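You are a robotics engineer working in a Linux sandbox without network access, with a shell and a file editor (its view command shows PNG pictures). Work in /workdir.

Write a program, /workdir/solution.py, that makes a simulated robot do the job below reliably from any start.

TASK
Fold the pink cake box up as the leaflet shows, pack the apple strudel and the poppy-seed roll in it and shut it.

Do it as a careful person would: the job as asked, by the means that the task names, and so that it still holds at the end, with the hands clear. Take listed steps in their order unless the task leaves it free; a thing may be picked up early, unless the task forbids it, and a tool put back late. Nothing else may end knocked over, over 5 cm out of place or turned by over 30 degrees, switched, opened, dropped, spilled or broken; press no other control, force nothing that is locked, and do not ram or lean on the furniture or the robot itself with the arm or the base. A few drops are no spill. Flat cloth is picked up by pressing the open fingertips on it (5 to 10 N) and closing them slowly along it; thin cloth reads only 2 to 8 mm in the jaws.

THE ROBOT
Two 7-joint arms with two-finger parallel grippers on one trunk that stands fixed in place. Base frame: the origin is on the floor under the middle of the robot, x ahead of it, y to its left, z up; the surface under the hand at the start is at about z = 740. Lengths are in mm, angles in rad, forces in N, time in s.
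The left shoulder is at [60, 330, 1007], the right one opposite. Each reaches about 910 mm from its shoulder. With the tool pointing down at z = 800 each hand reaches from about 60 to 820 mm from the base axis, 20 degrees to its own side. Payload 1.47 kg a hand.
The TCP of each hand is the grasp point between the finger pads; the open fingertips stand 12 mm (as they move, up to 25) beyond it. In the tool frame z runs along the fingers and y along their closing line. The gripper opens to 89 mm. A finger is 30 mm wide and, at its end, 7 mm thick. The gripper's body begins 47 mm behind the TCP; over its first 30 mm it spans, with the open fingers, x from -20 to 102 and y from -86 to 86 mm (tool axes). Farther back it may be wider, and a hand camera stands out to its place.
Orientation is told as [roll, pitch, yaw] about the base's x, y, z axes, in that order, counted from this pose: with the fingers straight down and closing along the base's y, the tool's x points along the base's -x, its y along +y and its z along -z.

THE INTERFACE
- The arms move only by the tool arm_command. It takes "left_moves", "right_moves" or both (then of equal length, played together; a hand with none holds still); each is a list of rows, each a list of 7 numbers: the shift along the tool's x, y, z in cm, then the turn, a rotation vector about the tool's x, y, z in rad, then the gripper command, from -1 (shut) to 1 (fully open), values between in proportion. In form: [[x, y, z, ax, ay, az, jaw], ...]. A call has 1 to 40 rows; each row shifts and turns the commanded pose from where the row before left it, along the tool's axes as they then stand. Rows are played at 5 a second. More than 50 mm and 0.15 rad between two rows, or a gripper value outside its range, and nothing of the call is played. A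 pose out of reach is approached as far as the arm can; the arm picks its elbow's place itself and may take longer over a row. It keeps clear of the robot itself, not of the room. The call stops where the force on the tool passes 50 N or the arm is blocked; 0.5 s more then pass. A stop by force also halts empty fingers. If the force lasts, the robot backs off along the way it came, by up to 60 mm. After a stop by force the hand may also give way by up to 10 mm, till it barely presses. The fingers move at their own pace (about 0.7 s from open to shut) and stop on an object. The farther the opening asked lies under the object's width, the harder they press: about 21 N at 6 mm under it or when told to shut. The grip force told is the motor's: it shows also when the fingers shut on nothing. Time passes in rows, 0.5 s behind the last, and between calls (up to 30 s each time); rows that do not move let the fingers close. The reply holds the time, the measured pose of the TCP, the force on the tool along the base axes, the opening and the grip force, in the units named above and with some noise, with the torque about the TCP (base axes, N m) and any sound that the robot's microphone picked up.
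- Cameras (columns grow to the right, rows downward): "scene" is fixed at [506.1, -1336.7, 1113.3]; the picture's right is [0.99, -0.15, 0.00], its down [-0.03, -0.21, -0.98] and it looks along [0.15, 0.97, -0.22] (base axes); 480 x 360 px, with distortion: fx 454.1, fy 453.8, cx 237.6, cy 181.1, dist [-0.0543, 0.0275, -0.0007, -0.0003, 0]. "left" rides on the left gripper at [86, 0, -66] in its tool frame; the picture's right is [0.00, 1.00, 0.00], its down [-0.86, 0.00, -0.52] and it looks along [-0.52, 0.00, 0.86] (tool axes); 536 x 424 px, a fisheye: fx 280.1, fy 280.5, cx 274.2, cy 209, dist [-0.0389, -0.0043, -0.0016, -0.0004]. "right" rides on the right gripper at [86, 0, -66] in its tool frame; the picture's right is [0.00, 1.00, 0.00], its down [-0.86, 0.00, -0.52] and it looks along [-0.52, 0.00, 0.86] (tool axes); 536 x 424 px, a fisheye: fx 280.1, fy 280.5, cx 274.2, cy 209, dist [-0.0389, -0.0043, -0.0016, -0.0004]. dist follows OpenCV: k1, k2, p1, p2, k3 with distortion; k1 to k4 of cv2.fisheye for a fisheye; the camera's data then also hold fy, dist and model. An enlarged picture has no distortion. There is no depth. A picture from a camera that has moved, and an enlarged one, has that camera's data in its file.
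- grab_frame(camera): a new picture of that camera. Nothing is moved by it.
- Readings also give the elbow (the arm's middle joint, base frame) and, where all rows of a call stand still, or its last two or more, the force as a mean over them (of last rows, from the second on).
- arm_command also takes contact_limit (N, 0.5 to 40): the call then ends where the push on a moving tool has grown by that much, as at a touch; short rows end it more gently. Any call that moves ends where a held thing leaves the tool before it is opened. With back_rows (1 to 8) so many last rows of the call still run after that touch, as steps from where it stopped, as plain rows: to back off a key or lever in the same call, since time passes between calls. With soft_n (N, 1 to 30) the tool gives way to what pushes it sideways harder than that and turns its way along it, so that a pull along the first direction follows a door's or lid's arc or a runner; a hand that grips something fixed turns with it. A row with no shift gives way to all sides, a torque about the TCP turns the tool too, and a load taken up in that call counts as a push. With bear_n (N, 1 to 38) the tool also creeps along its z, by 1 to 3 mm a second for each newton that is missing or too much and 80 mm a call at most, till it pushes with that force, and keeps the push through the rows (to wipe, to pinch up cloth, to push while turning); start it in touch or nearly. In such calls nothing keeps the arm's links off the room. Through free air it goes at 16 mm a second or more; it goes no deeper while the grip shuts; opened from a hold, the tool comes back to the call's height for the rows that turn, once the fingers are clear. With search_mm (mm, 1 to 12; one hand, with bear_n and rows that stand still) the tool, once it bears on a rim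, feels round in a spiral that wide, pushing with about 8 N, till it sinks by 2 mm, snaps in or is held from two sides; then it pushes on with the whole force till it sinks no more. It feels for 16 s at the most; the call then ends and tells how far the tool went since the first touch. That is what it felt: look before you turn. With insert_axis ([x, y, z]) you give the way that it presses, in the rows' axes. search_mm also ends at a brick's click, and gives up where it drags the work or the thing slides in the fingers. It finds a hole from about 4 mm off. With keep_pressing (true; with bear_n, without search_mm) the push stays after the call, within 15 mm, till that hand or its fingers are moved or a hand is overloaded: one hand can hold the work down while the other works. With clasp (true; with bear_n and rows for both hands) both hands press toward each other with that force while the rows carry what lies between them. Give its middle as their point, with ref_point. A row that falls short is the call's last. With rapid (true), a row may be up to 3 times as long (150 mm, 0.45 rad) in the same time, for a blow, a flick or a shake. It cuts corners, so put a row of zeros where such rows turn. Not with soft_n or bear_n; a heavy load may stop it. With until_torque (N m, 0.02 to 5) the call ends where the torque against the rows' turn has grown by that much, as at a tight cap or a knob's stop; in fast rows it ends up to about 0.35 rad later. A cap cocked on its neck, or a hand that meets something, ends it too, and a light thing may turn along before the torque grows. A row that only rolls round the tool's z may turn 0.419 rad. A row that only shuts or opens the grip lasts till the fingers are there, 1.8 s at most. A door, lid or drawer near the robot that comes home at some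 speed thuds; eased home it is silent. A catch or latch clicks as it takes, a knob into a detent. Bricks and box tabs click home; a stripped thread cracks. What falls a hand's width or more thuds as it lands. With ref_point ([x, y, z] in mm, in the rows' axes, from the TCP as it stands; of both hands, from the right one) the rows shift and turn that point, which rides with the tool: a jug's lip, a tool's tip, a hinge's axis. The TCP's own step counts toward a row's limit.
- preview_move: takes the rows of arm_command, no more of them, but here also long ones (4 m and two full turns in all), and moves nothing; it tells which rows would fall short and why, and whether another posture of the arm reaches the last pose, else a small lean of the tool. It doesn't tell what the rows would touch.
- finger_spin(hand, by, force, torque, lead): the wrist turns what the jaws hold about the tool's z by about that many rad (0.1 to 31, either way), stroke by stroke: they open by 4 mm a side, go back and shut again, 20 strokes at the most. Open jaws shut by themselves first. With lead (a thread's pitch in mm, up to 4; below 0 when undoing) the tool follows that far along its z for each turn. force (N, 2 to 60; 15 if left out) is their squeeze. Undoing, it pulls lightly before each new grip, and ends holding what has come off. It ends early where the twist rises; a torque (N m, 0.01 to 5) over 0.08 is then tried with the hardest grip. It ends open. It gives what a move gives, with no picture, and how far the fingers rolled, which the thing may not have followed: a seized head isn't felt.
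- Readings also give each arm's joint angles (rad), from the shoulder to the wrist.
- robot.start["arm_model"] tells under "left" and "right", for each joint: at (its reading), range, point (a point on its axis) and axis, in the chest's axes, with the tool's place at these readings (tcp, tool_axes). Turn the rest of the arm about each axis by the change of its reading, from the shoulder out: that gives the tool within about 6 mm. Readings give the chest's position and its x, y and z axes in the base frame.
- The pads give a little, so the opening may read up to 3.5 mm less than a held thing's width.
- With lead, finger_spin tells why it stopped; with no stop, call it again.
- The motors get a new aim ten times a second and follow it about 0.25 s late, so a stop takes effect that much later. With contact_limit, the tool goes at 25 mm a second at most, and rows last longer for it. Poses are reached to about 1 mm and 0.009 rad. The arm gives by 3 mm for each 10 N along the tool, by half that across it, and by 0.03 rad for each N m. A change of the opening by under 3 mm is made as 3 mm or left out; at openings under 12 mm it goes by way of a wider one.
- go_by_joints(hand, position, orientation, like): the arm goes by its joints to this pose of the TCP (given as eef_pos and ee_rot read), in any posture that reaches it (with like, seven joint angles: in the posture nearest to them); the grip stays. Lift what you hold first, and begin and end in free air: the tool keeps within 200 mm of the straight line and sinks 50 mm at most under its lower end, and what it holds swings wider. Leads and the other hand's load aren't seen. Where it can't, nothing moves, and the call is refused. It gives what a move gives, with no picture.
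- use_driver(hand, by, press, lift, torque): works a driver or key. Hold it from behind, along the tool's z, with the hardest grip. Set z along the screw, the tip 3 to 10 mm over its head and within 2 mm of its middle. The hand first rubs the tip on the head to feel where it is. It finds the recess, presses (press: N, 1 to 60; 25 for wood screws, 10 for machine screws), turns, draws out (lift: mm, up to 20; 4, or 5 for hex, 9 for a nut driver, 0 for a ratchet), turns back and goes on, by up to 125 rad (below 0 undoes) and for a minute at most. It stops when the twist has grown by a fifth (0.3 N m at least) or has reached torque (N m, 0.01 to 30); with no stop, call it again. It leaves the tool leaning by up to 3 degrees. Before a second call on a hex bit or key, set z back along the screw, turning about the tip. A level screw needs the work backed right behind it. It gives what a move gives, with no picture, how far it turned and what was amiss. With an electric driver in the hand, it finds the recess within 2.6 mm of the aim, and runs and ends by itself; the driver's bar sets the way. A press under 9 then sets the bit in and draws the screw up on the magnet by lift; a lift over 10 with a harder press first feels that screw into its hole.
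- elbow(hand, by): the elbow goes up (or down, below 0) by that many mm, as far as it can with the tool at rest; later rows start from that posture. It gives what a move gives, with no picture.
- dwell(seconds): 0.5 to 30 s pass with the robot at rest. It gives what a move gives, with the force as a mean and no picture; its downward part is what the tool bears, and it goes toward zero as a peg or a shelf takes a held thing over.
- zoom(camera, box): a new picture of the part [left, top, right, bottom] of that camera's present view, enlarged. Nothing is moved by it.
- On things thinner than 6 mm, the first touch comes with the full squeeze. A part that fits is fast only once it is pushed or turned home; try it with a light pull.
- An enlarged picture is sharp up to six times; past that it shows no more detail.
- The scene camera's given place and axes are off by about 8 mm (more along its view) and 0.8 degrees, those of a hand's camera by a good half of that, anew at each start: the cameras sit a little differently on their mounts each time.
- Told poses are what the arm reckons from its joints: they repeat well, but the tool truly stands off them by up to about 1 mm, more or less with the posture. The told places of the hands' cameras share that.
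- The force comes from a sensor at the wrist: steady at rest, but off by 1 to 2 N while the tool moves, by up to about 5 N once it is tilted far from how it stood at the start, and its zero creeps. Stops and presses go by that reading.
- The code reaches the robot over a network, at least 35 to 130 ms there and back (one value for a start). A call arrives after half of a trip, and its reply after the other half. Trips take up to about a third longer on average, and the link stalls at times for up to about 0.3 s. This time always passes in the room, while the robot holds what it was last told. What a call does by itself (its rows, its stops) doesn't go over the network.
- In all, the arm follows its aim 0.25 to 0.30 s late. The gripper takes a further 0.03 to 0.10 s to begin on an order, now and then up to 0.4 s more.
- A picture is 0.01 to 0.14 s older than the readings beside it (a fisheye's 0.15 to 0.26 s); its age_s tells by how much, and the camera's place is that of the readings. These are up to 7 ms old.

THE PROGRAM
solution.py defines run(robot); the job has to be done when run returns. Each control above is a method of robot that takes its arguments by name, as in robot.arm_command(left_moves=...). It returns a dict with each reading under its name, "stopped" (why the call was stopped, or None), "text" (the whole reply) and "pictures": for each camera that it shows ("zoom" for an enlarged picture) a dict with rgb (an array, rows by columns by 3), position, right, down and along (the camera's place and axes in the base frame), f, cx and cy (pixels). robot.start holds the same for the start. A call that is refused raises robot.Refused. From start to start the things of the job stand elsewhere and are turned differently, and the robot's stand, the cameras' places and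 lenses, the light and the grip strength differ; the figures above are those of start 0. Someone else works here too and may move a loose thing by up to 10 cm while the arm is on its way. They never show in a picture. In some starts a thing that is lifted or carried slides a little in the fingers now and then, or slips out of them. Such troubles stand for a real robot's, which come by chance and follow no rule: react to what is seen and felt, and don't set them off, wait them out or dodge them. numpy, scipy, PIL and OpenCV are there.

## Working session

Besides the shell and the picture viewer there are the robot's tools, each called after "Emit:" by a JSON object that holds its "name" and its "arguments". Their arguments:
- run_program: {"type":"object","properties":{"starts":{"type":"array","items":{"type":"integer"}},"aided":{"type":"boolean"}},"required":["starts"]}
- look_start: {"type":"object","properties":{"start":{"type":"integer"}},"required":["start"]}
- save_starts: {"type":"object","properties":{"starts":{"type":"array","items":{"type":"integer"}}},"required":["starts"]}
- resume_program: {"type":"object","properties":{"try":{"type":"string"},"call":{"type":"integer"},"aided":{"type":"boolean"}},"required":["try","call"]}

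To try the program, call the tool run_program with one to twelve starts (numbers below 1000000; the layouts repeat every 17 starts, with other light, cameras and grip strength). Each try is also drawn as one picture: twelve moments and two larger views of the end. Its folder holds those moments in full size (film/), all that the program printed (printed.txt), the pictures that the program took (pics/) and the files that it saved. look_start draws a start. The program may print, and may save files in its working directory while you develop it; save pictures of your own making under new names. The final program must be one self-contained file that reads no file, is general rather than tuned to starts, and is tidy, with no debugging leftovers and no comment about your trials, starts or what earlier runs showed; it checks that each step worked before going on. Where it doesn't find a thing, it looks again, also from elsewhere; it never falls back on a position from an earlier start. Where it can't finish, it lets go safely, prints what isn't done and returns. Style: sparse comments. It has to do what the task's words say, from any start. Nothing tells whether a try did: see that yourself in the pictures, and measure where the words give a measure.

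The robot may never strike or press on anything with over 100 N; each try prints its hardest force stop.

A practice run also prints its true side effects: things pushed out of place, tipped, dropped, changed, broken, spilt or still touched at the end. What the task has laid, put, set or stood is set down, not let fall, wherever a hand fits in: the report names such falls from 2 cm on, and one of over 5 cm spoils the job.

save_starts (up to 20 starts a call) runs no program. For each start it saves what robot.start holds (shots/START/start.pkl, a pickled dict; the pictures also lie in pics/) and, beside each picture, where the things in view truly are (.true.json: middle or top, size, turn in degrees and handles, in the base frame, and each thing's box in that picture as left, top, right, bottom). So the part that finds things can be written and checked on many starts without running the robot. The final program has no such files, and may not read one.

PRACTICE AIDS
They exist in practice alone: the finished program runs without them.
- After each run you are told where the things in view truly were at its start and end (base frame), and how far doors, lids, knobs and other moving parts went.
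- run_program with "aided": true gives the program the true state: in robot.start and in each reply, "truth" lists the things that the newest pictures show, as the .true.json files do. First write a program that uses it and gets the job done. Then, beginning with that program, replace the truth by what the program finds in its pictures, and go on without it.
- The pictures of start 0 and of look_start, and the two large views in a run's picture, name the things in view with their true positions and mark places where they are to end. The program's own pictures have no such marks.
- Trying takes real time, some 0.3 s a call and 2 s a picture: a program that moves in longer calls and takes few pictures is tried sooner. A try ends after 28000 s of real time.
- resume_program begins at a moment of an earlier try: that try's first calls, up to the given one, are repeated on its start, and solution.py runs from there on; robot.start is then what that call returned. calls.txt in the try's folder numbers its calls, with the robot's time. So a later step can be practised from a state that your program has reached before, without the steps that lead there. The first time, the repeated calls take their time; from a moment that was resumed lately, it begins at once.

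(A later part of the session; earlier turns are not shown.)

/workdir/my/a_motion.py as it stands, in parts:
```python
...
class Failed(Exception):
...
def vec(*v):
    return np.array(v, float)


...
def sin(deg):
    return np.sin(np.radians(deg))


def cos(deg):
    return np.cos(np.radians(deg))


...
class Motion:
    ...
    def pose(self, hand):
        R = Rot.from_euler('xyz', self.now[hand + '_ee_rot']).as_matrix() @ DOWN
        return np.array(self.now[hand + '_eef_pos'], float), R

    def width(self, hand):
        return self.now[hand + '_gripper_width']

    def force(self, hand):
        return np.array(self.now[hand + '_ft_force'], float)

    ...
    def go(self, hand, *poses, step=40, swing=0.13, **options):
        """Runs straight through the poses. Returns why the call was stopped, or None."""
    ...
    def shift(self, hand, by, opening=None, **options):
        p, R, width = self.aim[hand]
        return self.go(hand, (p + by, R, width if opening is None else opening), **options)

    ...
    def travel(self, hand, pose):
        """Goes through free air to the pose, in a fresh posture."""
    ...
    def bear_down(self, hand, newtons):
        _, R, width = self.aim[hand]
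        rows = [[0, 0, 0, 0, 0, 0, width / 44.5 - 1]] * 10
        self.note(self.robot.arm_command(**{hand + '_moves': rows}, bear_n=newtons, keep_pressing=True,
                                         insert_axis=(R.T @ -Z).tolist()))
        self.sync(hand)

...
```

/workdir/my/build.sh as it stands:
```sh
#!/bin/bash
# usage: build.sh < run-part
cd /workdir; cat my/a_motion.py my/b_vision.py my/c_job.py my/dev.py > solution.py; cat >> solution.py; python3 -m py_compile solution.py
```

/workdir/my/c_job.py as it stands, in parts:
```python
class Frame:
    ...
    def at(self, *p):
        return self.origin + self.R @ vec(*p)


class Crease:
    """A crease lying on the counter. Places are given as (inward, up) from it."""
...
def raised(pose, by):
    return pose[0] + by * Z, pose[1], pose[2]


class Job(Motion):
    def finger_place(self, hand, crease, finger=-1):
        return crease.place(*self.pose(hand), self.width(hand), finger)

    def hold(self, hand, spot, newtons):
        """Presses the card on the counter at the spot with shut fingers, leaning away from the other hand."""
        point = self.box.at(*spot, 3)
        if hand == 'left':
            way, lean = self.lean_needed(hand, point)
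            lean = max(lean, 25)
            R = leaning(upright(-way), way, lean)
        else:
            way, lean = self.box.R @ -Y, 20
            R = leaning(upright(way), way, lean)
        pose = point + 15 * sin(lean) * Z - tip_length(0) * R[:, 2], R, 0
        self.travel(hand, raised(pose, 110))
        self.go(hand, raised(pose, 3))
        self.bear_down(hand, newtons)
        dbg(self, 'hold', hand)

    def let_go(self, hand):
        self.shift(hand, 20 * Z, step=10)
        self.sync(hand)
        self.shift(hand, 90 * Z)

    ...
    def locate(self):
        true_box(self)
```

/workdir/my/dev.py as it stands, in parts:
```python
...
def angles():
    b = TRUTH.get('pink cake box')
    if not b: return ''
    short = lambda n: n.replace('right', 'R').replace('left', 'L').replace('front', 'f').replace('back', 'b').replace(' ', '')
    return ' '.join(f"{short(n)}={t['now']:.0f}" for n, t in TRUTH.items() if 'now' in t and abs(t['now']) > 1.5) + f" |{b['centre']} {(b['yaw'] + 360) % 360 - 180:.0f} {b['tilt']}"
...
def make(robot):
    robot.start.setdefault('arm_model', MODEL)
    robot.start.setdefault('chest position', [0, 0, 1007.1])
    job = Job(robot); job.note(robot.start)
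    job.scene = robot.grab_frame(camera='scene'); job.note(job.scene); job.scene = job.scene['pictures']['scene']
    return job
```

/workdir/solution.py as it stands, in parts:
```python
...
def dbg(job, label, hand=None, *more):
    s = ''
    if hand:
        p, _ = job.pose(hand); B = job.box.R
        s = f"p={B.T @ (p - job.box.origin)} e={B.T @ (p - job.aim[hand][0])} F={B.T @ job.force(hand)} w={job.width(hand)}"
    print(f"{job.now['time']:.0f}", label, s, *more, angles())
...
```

Emit:
{"name": "run_program", "arguments": {"starts": [0], "aided": true}}

```text
start 0: the program crashed; ended at 39 s after 27 calls; force stops 1, the hardest at 50 N; side effects: cake box is still touched; picture: runs/021_start0/film.png
truly, at the start (base frame, mm): pink cake box middle [607.0, -113.0, 741.0], turned 175.0 degrees; apple strudel middle [800.0, 210.0, 769.0], turned -145.0 degrees; pink cake box inside top [607.0, -115.0, 743.0], turned 175.0 degrees; poppy-seed roll middle [731.0, 162.0, 769.0], turned -145.0 degrees; pink cake box right front ear middle [502.0, 18.0, 741.0], turned to -0.0 degrees (shut 90.0, open 0.0); pink cake box right back ear middle [482.0, -223.0, 741.0], turned to 0.0 degrees (shut 90.0, open 0.0); pink cake box right side middle [492.0, -104.0, 741.0], turned to 0.0 degrees (shut 90.0, open 0.0); pink cake box inner wall middle [622.0, 61.0, 741.0], turned to 0.0 degrees (shut 90.0, open 0.0); pink cake box right lid wing middle [481.0, -343.0, 741.0], turned to 0.0 degrees (shut 90.0, open 0.0); pink cake box wall top middle [619.0, 34.0, 741.0], turned to -0.0 degrees (shut 90.0, open 0.0); pink cake box front wall middle [617.0, 7.0, 741.0], turned to -0.0 degrees (shut 90.0, open 0.0); pink cake box back wall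 middle [597.0, -234.0, 741.0], turned to -0.0 degrees (shut 90.0, open 0.0); pink cake box lid middle [587.0, -349.0, 741.0], turned to 0.0 degrees (shut 90.0, open 0.0); cooling board middle [765.0, 186.0, 747.0], turned -145.0 degrees; pink cake box left back ear middle [712.0, -243.0, 741.0], turned to 0.0 degrees (shut 90.0, open 0.0); pink cake box lid flap middle [578.0, -459.0, 741.0], turned to 0.0 degrees (shut 90.0, open 0.0)
truly, at the end (base frame, mm): pink cake box middle [648.0, -122.0, 741.0], turned 175.0 degrees; apple strudel middle [800.0, 210.0, 769.0], turned -145.0 degrees; pink cake box inside top [648.0, -123.0, 743.0], turned 175.0 degrees; poppy-seed roll middle [731.0, 162.0, 769.0], turned -145.0 degrees; pink cake box front wall middle [659.0, -1.0, 741.0], turned to 0.0 degrees (shut 90.0, open 0.0); pink cake box wall top middle [661.0, 26.0, 742.0], turned to -0.0 degrees (shut 90.0, open 0.0); pink cake box right front ear middle [544.0, 11.0, 742.0], turned to 0.0 degrees (shut 90.0, open 0.0); pink cake box inner wall middle [664.0, 53.0, 742.0], turned to -0.0 degrees (shut 90.0, open 0.0); pink cake box right side middle [533.0, -111.0, 741.0], turned to 0.0 degrees (shut 90.0, open 0.0); pink cake box right back ear middle [522.0, -231.0, 742.0], turned to 0.0 degrees (shut 90.0, open 0.0); pink cake box left front ear middle [774.0, -10.0, 742.0], turned to 0.0 degrees (shut 90.0, open 0.0); pink cake box left side middle [763.0, -132.0, 742.0], turned to 0.1 degrees (shut 90.0, open 0.0); pink cake box back wall middle [637.0, -242.0, 741.0], turned to 0.0 degrees (shut 90.0, open 0.0); pink cake box right lid wing middle [521.0, -350.0, 742.0], turned to 0.0 degrees (shut 90.0, open 0.0); pink cake box left back ear middle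 [752.0, -252.0, 742.0], turned to 0.0 degrees (shut 90.0, open 0.0); pink cake box lid middle [626.0, -357.0, 742.0], turned to -0.0 degrees (shut 90.0, open 0.0)
truly, parts that move: pink cake box right front ear turns from 90 (shut) to 0 (open) degrees: -0 at the start, -0 to -0 on the way, 0 at the end; pink cake box right back ear turns from 90 (shut) to 0 (open) degrees: 0 at the start, 0 to 0 on the way, 0 at the end; pink cake box right side turns from 90 (shut) to 0 (open) degrees: 0 at the start, 0 to 0 on the way, 0 at the end; pink cake box inner wall turns from 90 (shut) to 0 (open) degrees: 0 at the start, 0 to 0 on the way, -0 at the end; pink cake box right lid wing turns from 90 (shut) to 0 (open) degrees: 0 at the start, 0 to 0 on the way, 0 at the end; pink cake box wall top turns from 90 (shut) to 0 (open) degrees: -0 at the start, -0 to -0 on the way, -0 at the end; pink cake box front wall turns from 90 (shut) to 0 (open) degrees: -0 at the start, -0 to -0 on the way, 0 at the end; pink cake box back wall turns from 90 (shut) to 0 (open) degrees: -0 at the start, -0 to -0 on the way, 0 at the end
9 hold p=[14.3 74.6 31.3] e=[0. 0. 0.] F=[-1.5 -0.2  2.2] w=0.0  |[610.0, -116.0, 741.0] -5 0
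in [-49.7   0.3] [-0.3 -0.1] 65.9  |[610.0, -116.0, 741.0] -5 
push [-47.1  -0. ] [ 1.9 -2.8] 66.7  |[611.0, -116.0, 741.0] -5 
push [-42.1   0.1] [ 0.8 -0.8] 65.9  |[616.0, -116.0, 742.0] -5 
push [-38.7   0.1] [ 2.2 -2.5] 66.7  |[619.0, -117.0, 742.0] -5 
push [-34.2  -0.1] [ 2.5 -3.3] 66.7  |[624.0, -117.0, 741.0] -5 
push [-29.7  -0.2] [ 0.8 -1.1] 65.9  |[628.0, -118.0, 742.0] -5 
push [-25.9   0.1] [ 1.4 -2.3] 66.4  |[632.0, -118.0, 741.0] -5 
push [-21.9   0.1] [ 0.4 -0.6] 65.9  |[636.0, -118.0, 742.0] -5 
push [-19.3  -0. ] [ 2.  -2.9] 66.7  |[639.0, -118.0, 742.0] -5 
push [-14.    0.1] [ 0.9 -1.1] 66.4  |[644.0, -119.0, 742.0] -5 
39 hold p=[-25.8  75.2  30.8] e=[0. 0. 0.] F=[-9.5  4.6 27.9] w=0.0  |[648.0, -122.0, 741.0] -5 0
Traceback (most recent call last):
  File "solution.py", line 397, in run
    pry(j,'right',crease,48,11)
    ~~~^^^^^^^^^^^^^^^^^^^^^^^^
  File "solution.py", line 373, in pry
    self.travel(hand, raised(start, 110))
    ~~~~~~~~~~~^^^^^^^^^^^^^^^^^^^^^^^^^^
  File "solution.py", line 153, in travel
    self.note(self.robot.go_by_joints(hand=hand, position=p.tolist(), orientation=angles.tolist(),
              ~~~~~~~~~~~~~~~~~~~~~~~^^^^^^^^^^^^^^^^^^^^^^^^^^^^^^^^^^^^^^^^^^^^^^^^^^^^^^^^^^^^^
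Refused: it found no way there; nothing moved
```

```bash
cd /workdir; python3 - <<'EOF'
s=open('my/c_job.py').read()
s=s.replace("""        self.go(hand, raised(pose, 3))
        self.bear_down(hand, newtons)
        dbg(self, 'hold', hand)
""","""        self.go(hand, raised(pose, 8))
        for _ in range(3):
            self.go(hand, raised(pose, -0.4 * newtons), step=5)
            self.bear_down(hand, newtons)
            dbg(self, 'hold', hand)
            if self.force(hand)[2] > 0.8 * newtons:
                return
        raise Failed('the card could not be held down')
""")
s=s.replace("[[0, 0, 0, 0, 0, 0, width / 44.5 - 1]] * 10","[[0, 0, 0, 0, 0, 0, width / 44.5 - 1]] * 6")
open('my/c_job.py','w').write(s)
EOF
sed -i 's/- 1\]\] \* 10/- 1]] * 6/' my/a_motion.py
sed -n '/^def pry(self/,$p' runs/021_start0/solution.py | my/build.sh
```

```text
(no output)
```

Emit:
{"name": "run_program", "arguments": {"starts": [0], "aided": true}}

```text
start 0: the program ran to its end; ended at 65 s after 52 calls; force stops 0; side effects: none; picture: runs/022_start0/film.png
truly, at the start (base frame, mm): pink cake box middle [607.0, -113.0, 741.0], turned 175.0 degrees; apple strudel middle [800.0, 210.0, 769.0], turned -145.0 degrees; pink cake box inside top [607.0, -115.0, 743.0], turned 175.0 degrees; poppy-seed roll middle [731.0, 162.0, 769.0], turned -145.0 degrees; pink cake box right front ear middle [502.0, 18.0, 741.0], turned to -0.0 degrees (shut 90.0, open 0.0); pink cake box right back ear middle [482.0, -223.0, 741.0], turned to 0.0 degrees (shut 90.0, open 0.0); pink cake box right side middle [492.0, -104.0, 741.0], turned to 0.0 degrees (shut 90.0, open 0.0); pink cake box inner wall middle [622.0, 61.0, 741.0], turned to 0.0 degrees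 (shut 90.0, open 0.0); pink cake box right lid wing middle [481.0, -343.0, 741.0], turned to 0.0 degrees (shut 90.0, open 0.0); pink cake box wall top middle [619.0, 34.0, 741.0], turned to -0.0 degrees (shut 90.0, open 0.0); pink cake box front wall middle [617.0, 7.0, 741.0], turned to -0.0 degrees (shut 90.0, open 0.0); pink cake box back wall middle [597.0, -234.0, 741.0], turned to -0.0 degrees (shut 90.0, open 0.0); pink cake box lid middle [587.0, -349.0, 741.0], turned to 0.0 degrees (shut 90.0, open 0.0); cooling board middle [765.0, 186.0, 747.0], turned -145.0 degrees; pink cake box left back ear middle [712.0, -243.0, 741.0], turned to 0.0 degrees (shut 90.0, open 0.0); pink cake box lid flap middle [578.0, -459.0, 741.0], turned to 0.0 degrees (shut 90.0, open 0.0)
truly, at the end (base frame, mm): pink cake box middle [614.0, -119.0, 741.0], turned 175.0 degrees; apple strudel middle [800.0, 210.0, 769.0], turned -145.0 degrees; pink cake box inside top [614.0, -121.0, 743.0], turned 175.0 degrees; poppy-seed roll middle [731.0, 162.0, 769.0], turned -145.0 degrees; pink cake box left side middle [730.0, -128.0, 744.0], turned to 4.8 degrees (shut 90.0, open 0.0); pink cake box front wall middle [624.0, 1.0, 742.0], turned to 0.1 degrees (shut 90.0, open 0.0); pink cake box wall top middle [626.0, 29.0, 742.0], turned to 0.0 degrees (shut 90.0, open 0.0); pink cake box left back ear middle [720.0, -248.0, 744.0], turned to 0.0 degrees (shut 90.0, open 0.0); pink cake box right front ear middle [509.0, 12.0, 742.0], turned to 0.0 degrees (shut 90.0, open 0.0); pink cake box inner wall middle [629.0, 56.0, 742.0], turned to -0.0 degrees (shut 90.0, open 0.0); pink cake box right side middle [499.0, -110.0, 742.0], turned to 0.0 degrees (shut 90.0, open 0.0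); pink cake box back wall middle [605.0, -239.0, 741.0], turned to 0.0 degrees (shut 90.0, open 0.0); pink cake box left front ear middle [739.0, -6.0, 744.0], turned to 0.1 degrees (shut 90.0, open 0.0); pink cake box left lid wing middle [701.0, -366.0, 742.0], turned to 0.0 degrees (shut 90.0, open 0.0); pink cake box right back ear middle [490.0, -229.0, 742.0], turned to 0.2 degrees (shut 90.0, open 0.0); pink cake box lid middle [596.0, -354.0, 741.0], turned to -0.0 degrees (shut 90.0, open 0.0)
truly, parts that move: pink cake box right front ear turns from 90 (shut) to 0 (open) degrees: -0 at the start, -0 to -0 on the way, 0 at the end; pink cake box right back ear turns from 90 (shut) to 0 (open) degrees: 0 at the start, 0 to 0.2 on the way, 0.2 at the end; pink cake box right side turns from 90 (shut) to 0 (open) degrees: 0 at the start, 0 to 14.6 on the way, 0 at the end; pink cake box inner wall turns from 90 (shut) to 0 (open) degrees: 0 at the start, 0 to 0 on the way, -0 at the end; pink cake box right lid wing turns from 90 (shut) to 0 (open) degrees: 0 at the start, 0 to 0 on the way, 0 at the end; pink cake box wall top turns from 90 (shut) to 0 (open) degrees: -0 at the start, -0 to -0 on the way, 0 at the end; pink cake box front wall turns from 90 (shut) to 0 (open) degrees: -0 at the start, -0 to 0.1 on the way, 0.1 at the end; pink cake box back wall turns from 90 (shut) to 0 (open) degrees: -0 at the start, -0 to -0 on the way, 0 at the end
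10 hold p=[15.  74.3 30.5] e=[0. 0. 0.] F=[-10.6   4.5  29. ] w=0.0  |[610.0, -116.0, 741.0] -5 0
in [-50.9  -0. ] [ 0.5 -1.7] 66.4  |[611.0, -116.0, 741.0] -5 
push [-47.   -0.2] [ 1.4 -1.8] 66.4  |[611.0, -116.0, 741.0] -5 
push [-45.9  -0. ] [ 4.6 -2.2] 67.2  |[612.0, -116.0, 741.0] -5 
push [-44.5  -0.2] [ 7.2 -2.9] 68.0  |[613.0, -117.0, 741.0] -5 
push [-43.9  -0.1] [ 8.4 -3.7] 68.3  |[614.0, -117.0, 741.0] -5 
push [-42.9  -0.4] [ 8.3 -2.5] 68.3  |[614.0, -117.0, 741.0] -4 
push [-41.8   0. ] [ 9.3 -1.3] 68.3  |[615.0, -117.0, 741.0] -4 
push [-41.8   0. ] [10.2 -3.3] 68.9  |[616.0, -117.0, 741.0] -4 
lift [-40.1   1.7] [8.4 0.3] 68.0 Rside=2 |[617.0, -117.0, 741
lift [-38.9   3.5] [8.9 1.6] 68.0 Rside=4 |[618.0, -117.0, 741
lift [-37.    6.4] [9.8 2. ] 68.0 Rside=8 |[619.0, -117.0, 741
lift [-35.4   9.5] [10.   2.6] 68.0 Rside=12 |[620.0, -117.0, 74
lift [-34.   12.3] [10.   2.8] 68.0 Rside=15 |[620.0, -117.0, 74
lift [-22.6  19.7] [-0.3 -0.1] 65.9  |[621.0, -117.0, 741.0] -3 
44 hold p=[-25.4  75.5  30.7] e=[0. 0. 0.] F=[-9.9  5.8 28.1] w=0.0  |[619.0, -118.0, 741.0] -2 0
in [-50.   -0.2] [ 0.8 -0.9] 65.9  |[620.0, -118.0, 741.0] -2 
push [-47.9  -0.1] [ 3.9 -0.3] 66.7  |[620.0, -118.0, 741.0] -3 
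push [-46.8   0.4] [ 7.3 -0.1] 67.5  |[619.0, -119.0, 741.0] -3 
push [-46.7   0.5] [ 8.2 -0.4] 68.0  |[619.0, -119.0, 741.0] -3 
push [-46.1   0.4] [ 9.5 -0.3] 68.3  |[619.0, -119.0, 741.0] -3 
push [-45.4   0.6] [ 9.9 -0.9] 68.3  |[618.0, -120.0, 741.0] -4 
push [-45.3   0.2] [10.8 -0.4] 68.9  |[618.0, -120.0, 741.0] -4 
lift [-44.    2.5] [12.1  0.7] 68.9 Lside=3 |[617.0, -120.0, 741
lift [-43.1   5.6] [11.8  1.4] 68.9 Lside=7 |[617.0, -121.0, 741
lift [-42.3   8. ] [11.5  1.9] 68.3 Lside=10 |[617.0, -121.0, 74
lift [-41.2  11.8] [11.9  2.1] 68.9 Lside=14 |[616.0, -121.0, 74
lift [-39.9  14.2] [12.3  2.2] 68.9 Lside=17 |[616.0, -121.0, 74
lift [-29.8  19.7] [-0.   0.2] 65.9 Lside=5 |[616.0, -121.0, 741
```

```bash
cd /workdir; my/build.sh <<'EOF'
def pry(self,hand,crease,length,push,tilt=-6.5,opening=40):
    start = crease.pose((-length - 7, 0), opening, tilt)
    self.travel(hand, raised(start, 110))
    self.go(hand, raised(start, 6))
    self.go(hand, raised(start, -3), step=2, contact_limit=3)
    z0=self.finger_place(hand, crease)[1]
    def show(l):
        F=self.force(hand); R=self.pose(hand)[1]; print(l,self.finger_place(hand, crease)-(0,z0),np.array([-F@crease.inward,-F[2]]),self.width(hand),round(np.degrees(np.arcsin(-R[:,2]@crease.inward)),1),angles()[:28])
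    felt = 0.0
    self.shift(hand,7*crease.inward); show('in')
    for _ in range(9):
        self.shift(hand, np.clip((push - felt) / 2.0, 1.2, 4) * crease.inward + np.clip((2-self.force(hand)[2])*-0.4,-2,2)*Z, step=4)
        felt = -self.force(hand) @ crease.inward; show('push')
        if felt > push - 1: break
    for i in range(12):
        z=self.finger_place(hand, crease)[1]-z0; a=np.degrees(np.arcsin(np.clip(z/length,0,0.99)))
        radial=cos(a)*crease.inward-sin(a)*Z; normal=sin(a)*crease.inward+cos(a)*Z
        felt=-self.force(hand)@radial
        if felt<2 or a>45: break
        da=8
        place=crease.place(*self.aim[hand])+length*np.radians(da)*vec(sin(a+da/2),cos(a+da/2))+np.clip((push-felt)/2.2+0.7,-2,3)*vec(cos(a),-sin(a))
        self.go(hand,crease.pose(place,opening,tilt+0.88*(a+da*(0.5 if i==0 else 1))),swing=0.1); show('lift')
    self.shift(hand,-10*crease.inward+20*Z); self.shift(hand,60*Z); print(angles())
def run(robot):
    j=make(robot)
    for side in (-1,1):
        j.locate(); j.hold('left', (-20 * side, 72), 28); j.locate()
        crease = Crease(j.box.at(91.5 * side, -45, 0), j.box.R @ X * -side, j.box.R @ -Y)
        pry(j,'right',crease,48,9)
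        j.let_go('left')
EOF
```

```text
(no output)
```

Emit:
{"name": "run_program", "arguments": {"starts": [0], "aided": true}}

```text
start 0: the program crashed; ended at 41 s after 28 calls; force stops 0; side effects: cake box is still touched; picture: runs/023_start0/film.png
truly, at the start (base frame, mm): pink cake box middle [607.0, -113.0, 741.0], turned 175.0 degrees; apple strudel middle [800.0, 210.0, 769.0], turned -145.0 degrees; pink cake box inside top [607.0, -115.0, 743.0], turned 175.0 degrees; poppy-seed roll middle [731.0, 162.0, 769.0], turned -145.0 degrees; pink cake box right front ear middle [502.0, 18.0, 741.0], turned to -0.0 degrees (shut 90.0, open 0.0); pink cake box right back ear middle [482.0, -223.0, 741.0], turned to 0.0 degrees (shut 90.0, open 0.0); pink cake box right side middle [492.0, -104.0, 741.0], turned to 0.0 degrees (shut 90.0, open 0.0); pink cake box inner wall middle [622.0, 61.0, 741.0], turned to 0.0 degrees (shut 90.0, open 0.0); pink cake box right lid wing middle [481.0, -343.0, 741.0], turned to 0.0 degrees (shut 90.0, open 0.0); pink cake box wall top middle [619.0, 34.0, 741.0], turned to -0.0 degrees (shut 90.0, open 0.0); pink cake box front wall middle [617.0, 7.0, 741.0], turned to -0.0 degrees (shut 90.0, open 0.0); pink cake box back wall middle [597.0, -234.0, 741.0], turned to -0.0 degrees (shut 90.0, open 0.0); pink cake box lid middle [587.0, -349.0, 741.0], turned to 0.0 degrees (shut 90.0, open 0.0); cooling board middle [765.0, 186.0, 747.0], turned -145.0 degrees; pink cake box left back ear middle [712.0, -243.0, 741.0], turned to 0.0 degrees (shut 90.0, open 0.0); pink cake box lid flap middle [578.0, -459.0, 741.0], turned to 0.0 degrees (shut 90.0, open 0.0)
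truly, at the end (base frame, mm): pink cake box middle [614.0, -117.0, 741.0], turned 176.0 degrees; apple strudel middle [800.0, 210.0, 769.0], turned -145.0 degrees; pink cake box inside top [614.0, -119.0, 743.0], turned 176.0 degrees; poppy-seed roll middle [731.0, 162.0, 769.0], turned -145.0 degrees; pink cake box front wall middle [621.0, 3.0, 742.0], turned to 0.1 degrees (shut 90.0, open 0.0); pink cake box wall top middle [623.0, 30.0, 742.0], turned to -0.0 degrees (shut 90.0, open 0.0); pink cake box right front ear middle [506.0, 12.0, 742.0], turned to 0.0 degrees (shut 90.0, open 0.0); pink cake box inner wall middle [625.0, 57.0, 742.0], turned to -0.0 degrees (shut 90.0, open 0.0); pink cake box right side middle [499.0, -110.0, 742.0], turned to 0.1 degrees (shut 90.0, open 0.0); pink cake box right back ear middle [491.0, -230.0, 742.0], turned to 0.0 degrees (shut 90.0, open 0.0); pink cake box left front ear middle [737.0, -2.0, 742.0], turned to 0.3 degrees (shut 90.0, open 0.0); pink cake box left side middle [729.0, -125.0, 742.0], turned to 0.1 degrees (shut 90.0, open 0.0); pink cake box back wall middle [607.0, -238.0, 741.0], turned to 0.0 degrees (shut 90.0, open 0.0); pink cake box right lid wing middle [494.0, -350.0, 742.0], turned to 0.0 degrees (shut 90.0, open 0.0); pink cake box left back ear middle [722.0, -245.0, 742.0], turned to 0.0 degrees (shut 90.0, open 0.0); pink cake box lid middle [600.0, -353.0, 742.0], turned to -0.0 degrees (shut 90.0, open 0.0)
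truly, parts that move: pink cake box right front ear turns from 90 (shut) to 0 (open) degrees: -0 at the start, -0 to -0 on the way, 0 at the end; pink cake box right back ear turns from 90 (shut) to 0 (open) degrees: 0 at the start, 0 to 0 on the way, 0 at the end; pink cake box right side turns from 90 (shut) to 0 (open) degrees: 0 at the start, 0 to 6 on the way, 0.1 at the end; pink cake box inner wall turns from 90 (shut) to 0 (open) degrees: 0 at the start, 0 to 0 on the way, -0 at the end; pink cake box right lid wing turns from 90 (shut) to 0 (open) degrees: 0 at the start, 0 to 0 on the way, 0 at the end; pink cake box wall top turns from 90 (shut) to 0 (open) degrees: -0 at the start, -0 to -0 on the way, -0 at the end; pink cake box front wall turns from 90 (shut) to 0 (open) degrees: -0 at the start, -0 to 0.1 on the way, 0.1 at the end; pink cake box back wall turns from 90 (shut) to 0 (open) degrees: -0 at the start, -0 to -0 on the way, 0 at the end
10 hold p=[14.7 75.  30.7] e=[0. 0. 0.] F=[-10.2   4.4  27.7] w=0.0  |[610.0, -116.0, 741.0] -5 0
in [-48.7   0. ] [ 0.1 -0.8] 40.5 -6.4  |[611.0, -116.0, 741.0] -5 
push [-46.8  -0.2] [ 3.9 -3. ] 41.3 -6.1  |[611.0, -116.0, 741.0] -5 
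push [-46.   -0.2] [ 6.1 -3.3] 42.1 -5.8  |[612.0, -116.0, 741.0] -5 
push [-45.4   0. ] [ 6.6 -3.9] 42.1 -5.7  |[612.0, -116.0, 741.0] -5 
push [-44.8   0. ] [ 6.6 -2.2] 42.1 -5.7  |[613.0, -117.0, 741.0] -5 
push [-44.    0.1] [ 7.8 -2.5] 42.4 -5.6  |[614.0, -117.0, 741.0] -5 
push [-43.5   0.1] [ 8.7 -3.3] 42.4 -5.5  |[614.0, -117.0, 741.0] -5 
lift [-40.6   5. ] [6.5 1.4] 41.6 -2.2 Rside=6 |[616.0, -117.0, 741
lift [-32.3  13.8] [0.  0.1] 40.5 5.6  |[616.0, -117.0, 741.0] -4 
 |[616.0, -117.0, 741.0] -4 0
40 hold p=[-25.8  75.6  30.7] e=[0. 0. 0.] F=[-10.    6.   28.4] w=0.0  |[614.0, -117.0, 741.0] -4 0
Traceback (most recent call last):
  File "solution.py", line 404, in run
    pry(j,'right',crease,48,9)
    ~~~^^^^^^^^^^^^^^^^^^^^^^^
  File "solution.py", line 378, in pry
    self.travel(hand, raised(start, 110))
    ~~~~~~~~~~~^^^^^^^^^^^^^^^^^^^^^^^^^^
  File "solution.py", line 153, in travel
    self.note(self.robot.go_by_joints(hand=hand, position=p.tolist(), orientation=angles.tolist(),
              ~~~~~~~~~~~~~~~~~~~~~~~^^^^^^^^^^^^^^^^^^^^^^^^^^^^^^^^^^^^^^^^^^^^^^^^^^^^^^^^^^^^^
Refused: it found no way there; nothing moved
```

```bash
cd /workdir; ls; ls my runs; cat my/build.sh; cat my/a_motion.py
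```

```text
__pycache__
my
pics
runs
shots
solution.py
start0
my:
a_motion.py
all_left_0.png
all_left_1.png
all_right_0.png
all_right_1.png
all_scene_0.png
all_scene_1.png
b_vision.py
blank.png
build.sh
c_job.py
cam.py
dev.py
geo.py
kin.py
lay.py
leaf.png
lib0.py
lib0_old.py
m.png
m2.png
mont.py
r1.py

runs:
002_start7
003_start2
004_start7
005_start6
006_start6
007_start0
008_start0
009_start0
010_start0
011_start0
012_start0
013_start0
014_start0
015_start0
016_start0
017_start0
018_start0
019_start0
020_start0
021_start0
022_start0
023_start0
#!/bin/bash
# usage: build.sh < run-part
cd /workdir; cat my/a_motion.py my/b_vision.py my/c_job.py my/dev.py > solution.py; cat >> solution.py; python3 -m py_compile solution.py
import cv2
import numpy as np
from scipy import ndimage
from scipy.optimize import least_squares
from scipy.spatial.transform import Rotation as Rot

X, Y, Z = np.eye(3)
DOWN = np.diag([-1.0, 1.0, -1.0])
HANDS = ('left', 'right')
OTHER = {'left': 'right', 'right': 'left'}


class Failed(Exception):
    pass


def vec(*v):
    return np.array(v, float)


def unit(v):
    return v / np.linalg.norm(v)


def sin(deg):
    return np.sin(np.radians(deg))


def cos(deg):
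    return np.cos(np.radians(deg))


def turn(axis, deg):
    return Rot.from_rotvec(np.radians(deg) * unit(axis)).as_matrix()


def upright(camera_side):
    """Tool axes with the fingers down and the camera on the given side."""
    x = unit(camera_side * vec(1, 1, 0))
    return np.array([x, np.cross(-Z, x), -Z]).T


def leaning(R, toward, deg):
    return turn(np.cross(Z, toward), deg) @ R


def tip_length(width):
    """How far the fingertips stand beyond the TCP at this opening."""
    return np.sqrt(55.0 ** 2 - (width / 2 - 9) ** 2) - 29.9


class Arm:
    """Kinematics of one arm, to ask for postures that are far from the joints' ends."""

    def __init__(self, model, chest):
        self.zero = np.array(model['at'])
        self.points = np.array(model['point']) + chest
        self.axes = np.array([unit(np.array(a, float)) for a in model['axis']])
        self.tcp = np.array(model['tcp']) + chest
        self.tool = Rot.from_matrix(np.array(model['tool_axes']).T).as_matrix()
        self.shoulder = self.points[0]

    def forward(self, q):
        R, t, points, axes = np.eye(3), np.zeros(3), [], []
        for point, axis, angle in zip(self.points, self.axes, q - self.zero):
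            points.append(R @ point + t)
            axes.append(R @ axis)
            E = cv2.Rodrigues(axis * angle)[0]
            t, R = t + R @ (point - E @ point), R @ E
        return R @ self.tcp + t, R @ self.tool, np.array(points), np.array(axes)

    def posture(self, p, R):
        wrist = p - 247 * R[:, 2] - self.shoulder
        heading, sign = np.arctan2(wrist[1], wrist[0]), np.sign(self.axes[0, 2])
        roll = (heading - np.arctan2(R[1, 0], R[0, 0]) + np.pi) % (2 * np.pi) - np.pi
        q = vec(sign * heading, 0.3, 0, 1.5, 0, 1.2, sign * roll)
        for i in range(50):
            at, tool, points, axes = self.forward(q)
            error = np.r_[(p - at) / 300, cv2.Rodrigues(R @ tool.T)[0].ravel()]
            J = np.vstack([np.cross(axes, at - points).T / 300, axes.T])
            inverse = J.T @ np.linalg.inv(J @ J.T + 1e-4 * np.eye(6))
            step = inverse @ error
            if i < 38:
                step -= (np.eye(7) - inverse @ J) @ (q * vec(0, 0, 0.4, 0, 0.2, 0, 0))
            q += step * min(1, 0.4 / (np.abs(step).max() + 1e-9))
        return q


class Motion:
    """Moves the hands through poses (position, tool axes, opening) given in the base frame."""

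    def __init__(self, robot):
        self.robot, self.now = robot, robot.start
        chest = np.array(robot.start['chest position'], float)
        self.arm = {h: Arm(robot.start['arm_model'][h], chest) for h in HANDS}
        self.aim = {h: (*self.pose(h), min(self.width(h), 89)) for h in HANDS}

    def note(self, reply):
        if 'left_eef_pos' in reply:
            self.now = reply
        return reply

    def pose(self, hand):
        R = Rot.from_euler('xyz', self.now[hand + '_ee_rot']).as_matrix() @ DOWN
        return np.array(self.now[hand + '_eef_pos'], float), R

    def width(self, hand):
        return self.now[hand + '_gripper_width']

    def force(self, hand):
        return np.array(self.now[hand + '_ft_force'], float)

    def sync(self, hand):
        self.aim[hand] = (*self.pose(hand), self.aim[hand][2])

    def go(self, hand, *poses, step=40, swing=0.13, **options):
        """Runs straight through the poses. Returns why the call was stopped, or None."""
        p, R, width = self.aim[hand]
        rows = []
        for target, tool, opening in poses:
            spin = Rot.from_matrix(R.T @ tool).as_rotvec()
            n = int(np.ceil(max(np.linalg.norm(target - p) / step, np.linalg.norm(spin) / swing, 1e-9)))
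            for i in range(1, n + 1):
                jaw = np.clip((width + (opening - width) * i / n) / 44.5 - 1, -1, 1)
                rows.append([float(v) for v in (*(R.T @ (target - p) / n / 10), *(spin / n), jaw)])
                R = R @ Rot.from_rotvec(spin / n).as_matrix()
            p, R, width = target, tool, opening
        self.aim[hand] = p, R, width
        for i in range(0, len(rows), 40):
            reply = self.note(self.robot.arm_command(**{hand + '_moves': rows[i:i + 40]}, **options))
            if reply['stopped']:
                self.sync(hand)
                return reply['stopped']
            if 'approached as far as' in reply['text']:
                self.sync(hand)
                if np.linalg.norm(self.aim[hand][0] - p) > 12:
                    raise Failed(f'the {hand} hand fell short of a pose')
        return None

    def shift(self, hand, by, opening=None, **options):
        p, R, width = self.aim[hand]
        return self.go(hand, (p + by, R, width if opening is None else opening), **options)

    def jaws(self, hand, opening):
        p, R, _ = self.aim[hand]
        self.go(hand, *[(p, R, opening)] * 2)

    def travel(self, hand, pose):
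        """Goes through free air to the pose, in a fresh posture."""
        p, R, opening = pose
        angles = Rot.from_matrix(R @ DOWN).as_euler('xyz')
        like = self.arm[hand].posture(p, R)
        self.note(self.robot.go_by_joints(hand=hand, position=p.tolist(), orientation=angles.tolist(),
                                          like=like.tolist()))
        self.aim[hand] = p, R, self.aim[hand][2]
        if abs(opening - self.aim[hand][2]) > 1:
            self.jaws(hand, opening)

    def bear_down(self, hand, newtons):
        _, R, width = self.aim[hand]
        rows = [[0, 0, 0, 0, 0, 0, width / 44.5 - 1]] * 6
        self.note(self.robot.arm_command(**{hand + '_moves': rows}, bear_n=newtons, keep_pressing=True,
                                         insert_axis=(R.T @ -Z).tolist()))
        self.sync(hand)

    def lean_needed(self, hand, point):
        """The way to the shoulder, and by how much the tool must lean that way to reach the point."""
        way = (self.arm[hand].shoulder - point) * vec(1, 1, 0)
        return unit(way), float(np.interp(np.linalg.norm(way), (680, 810, 880), (0, 30, 55)))
```

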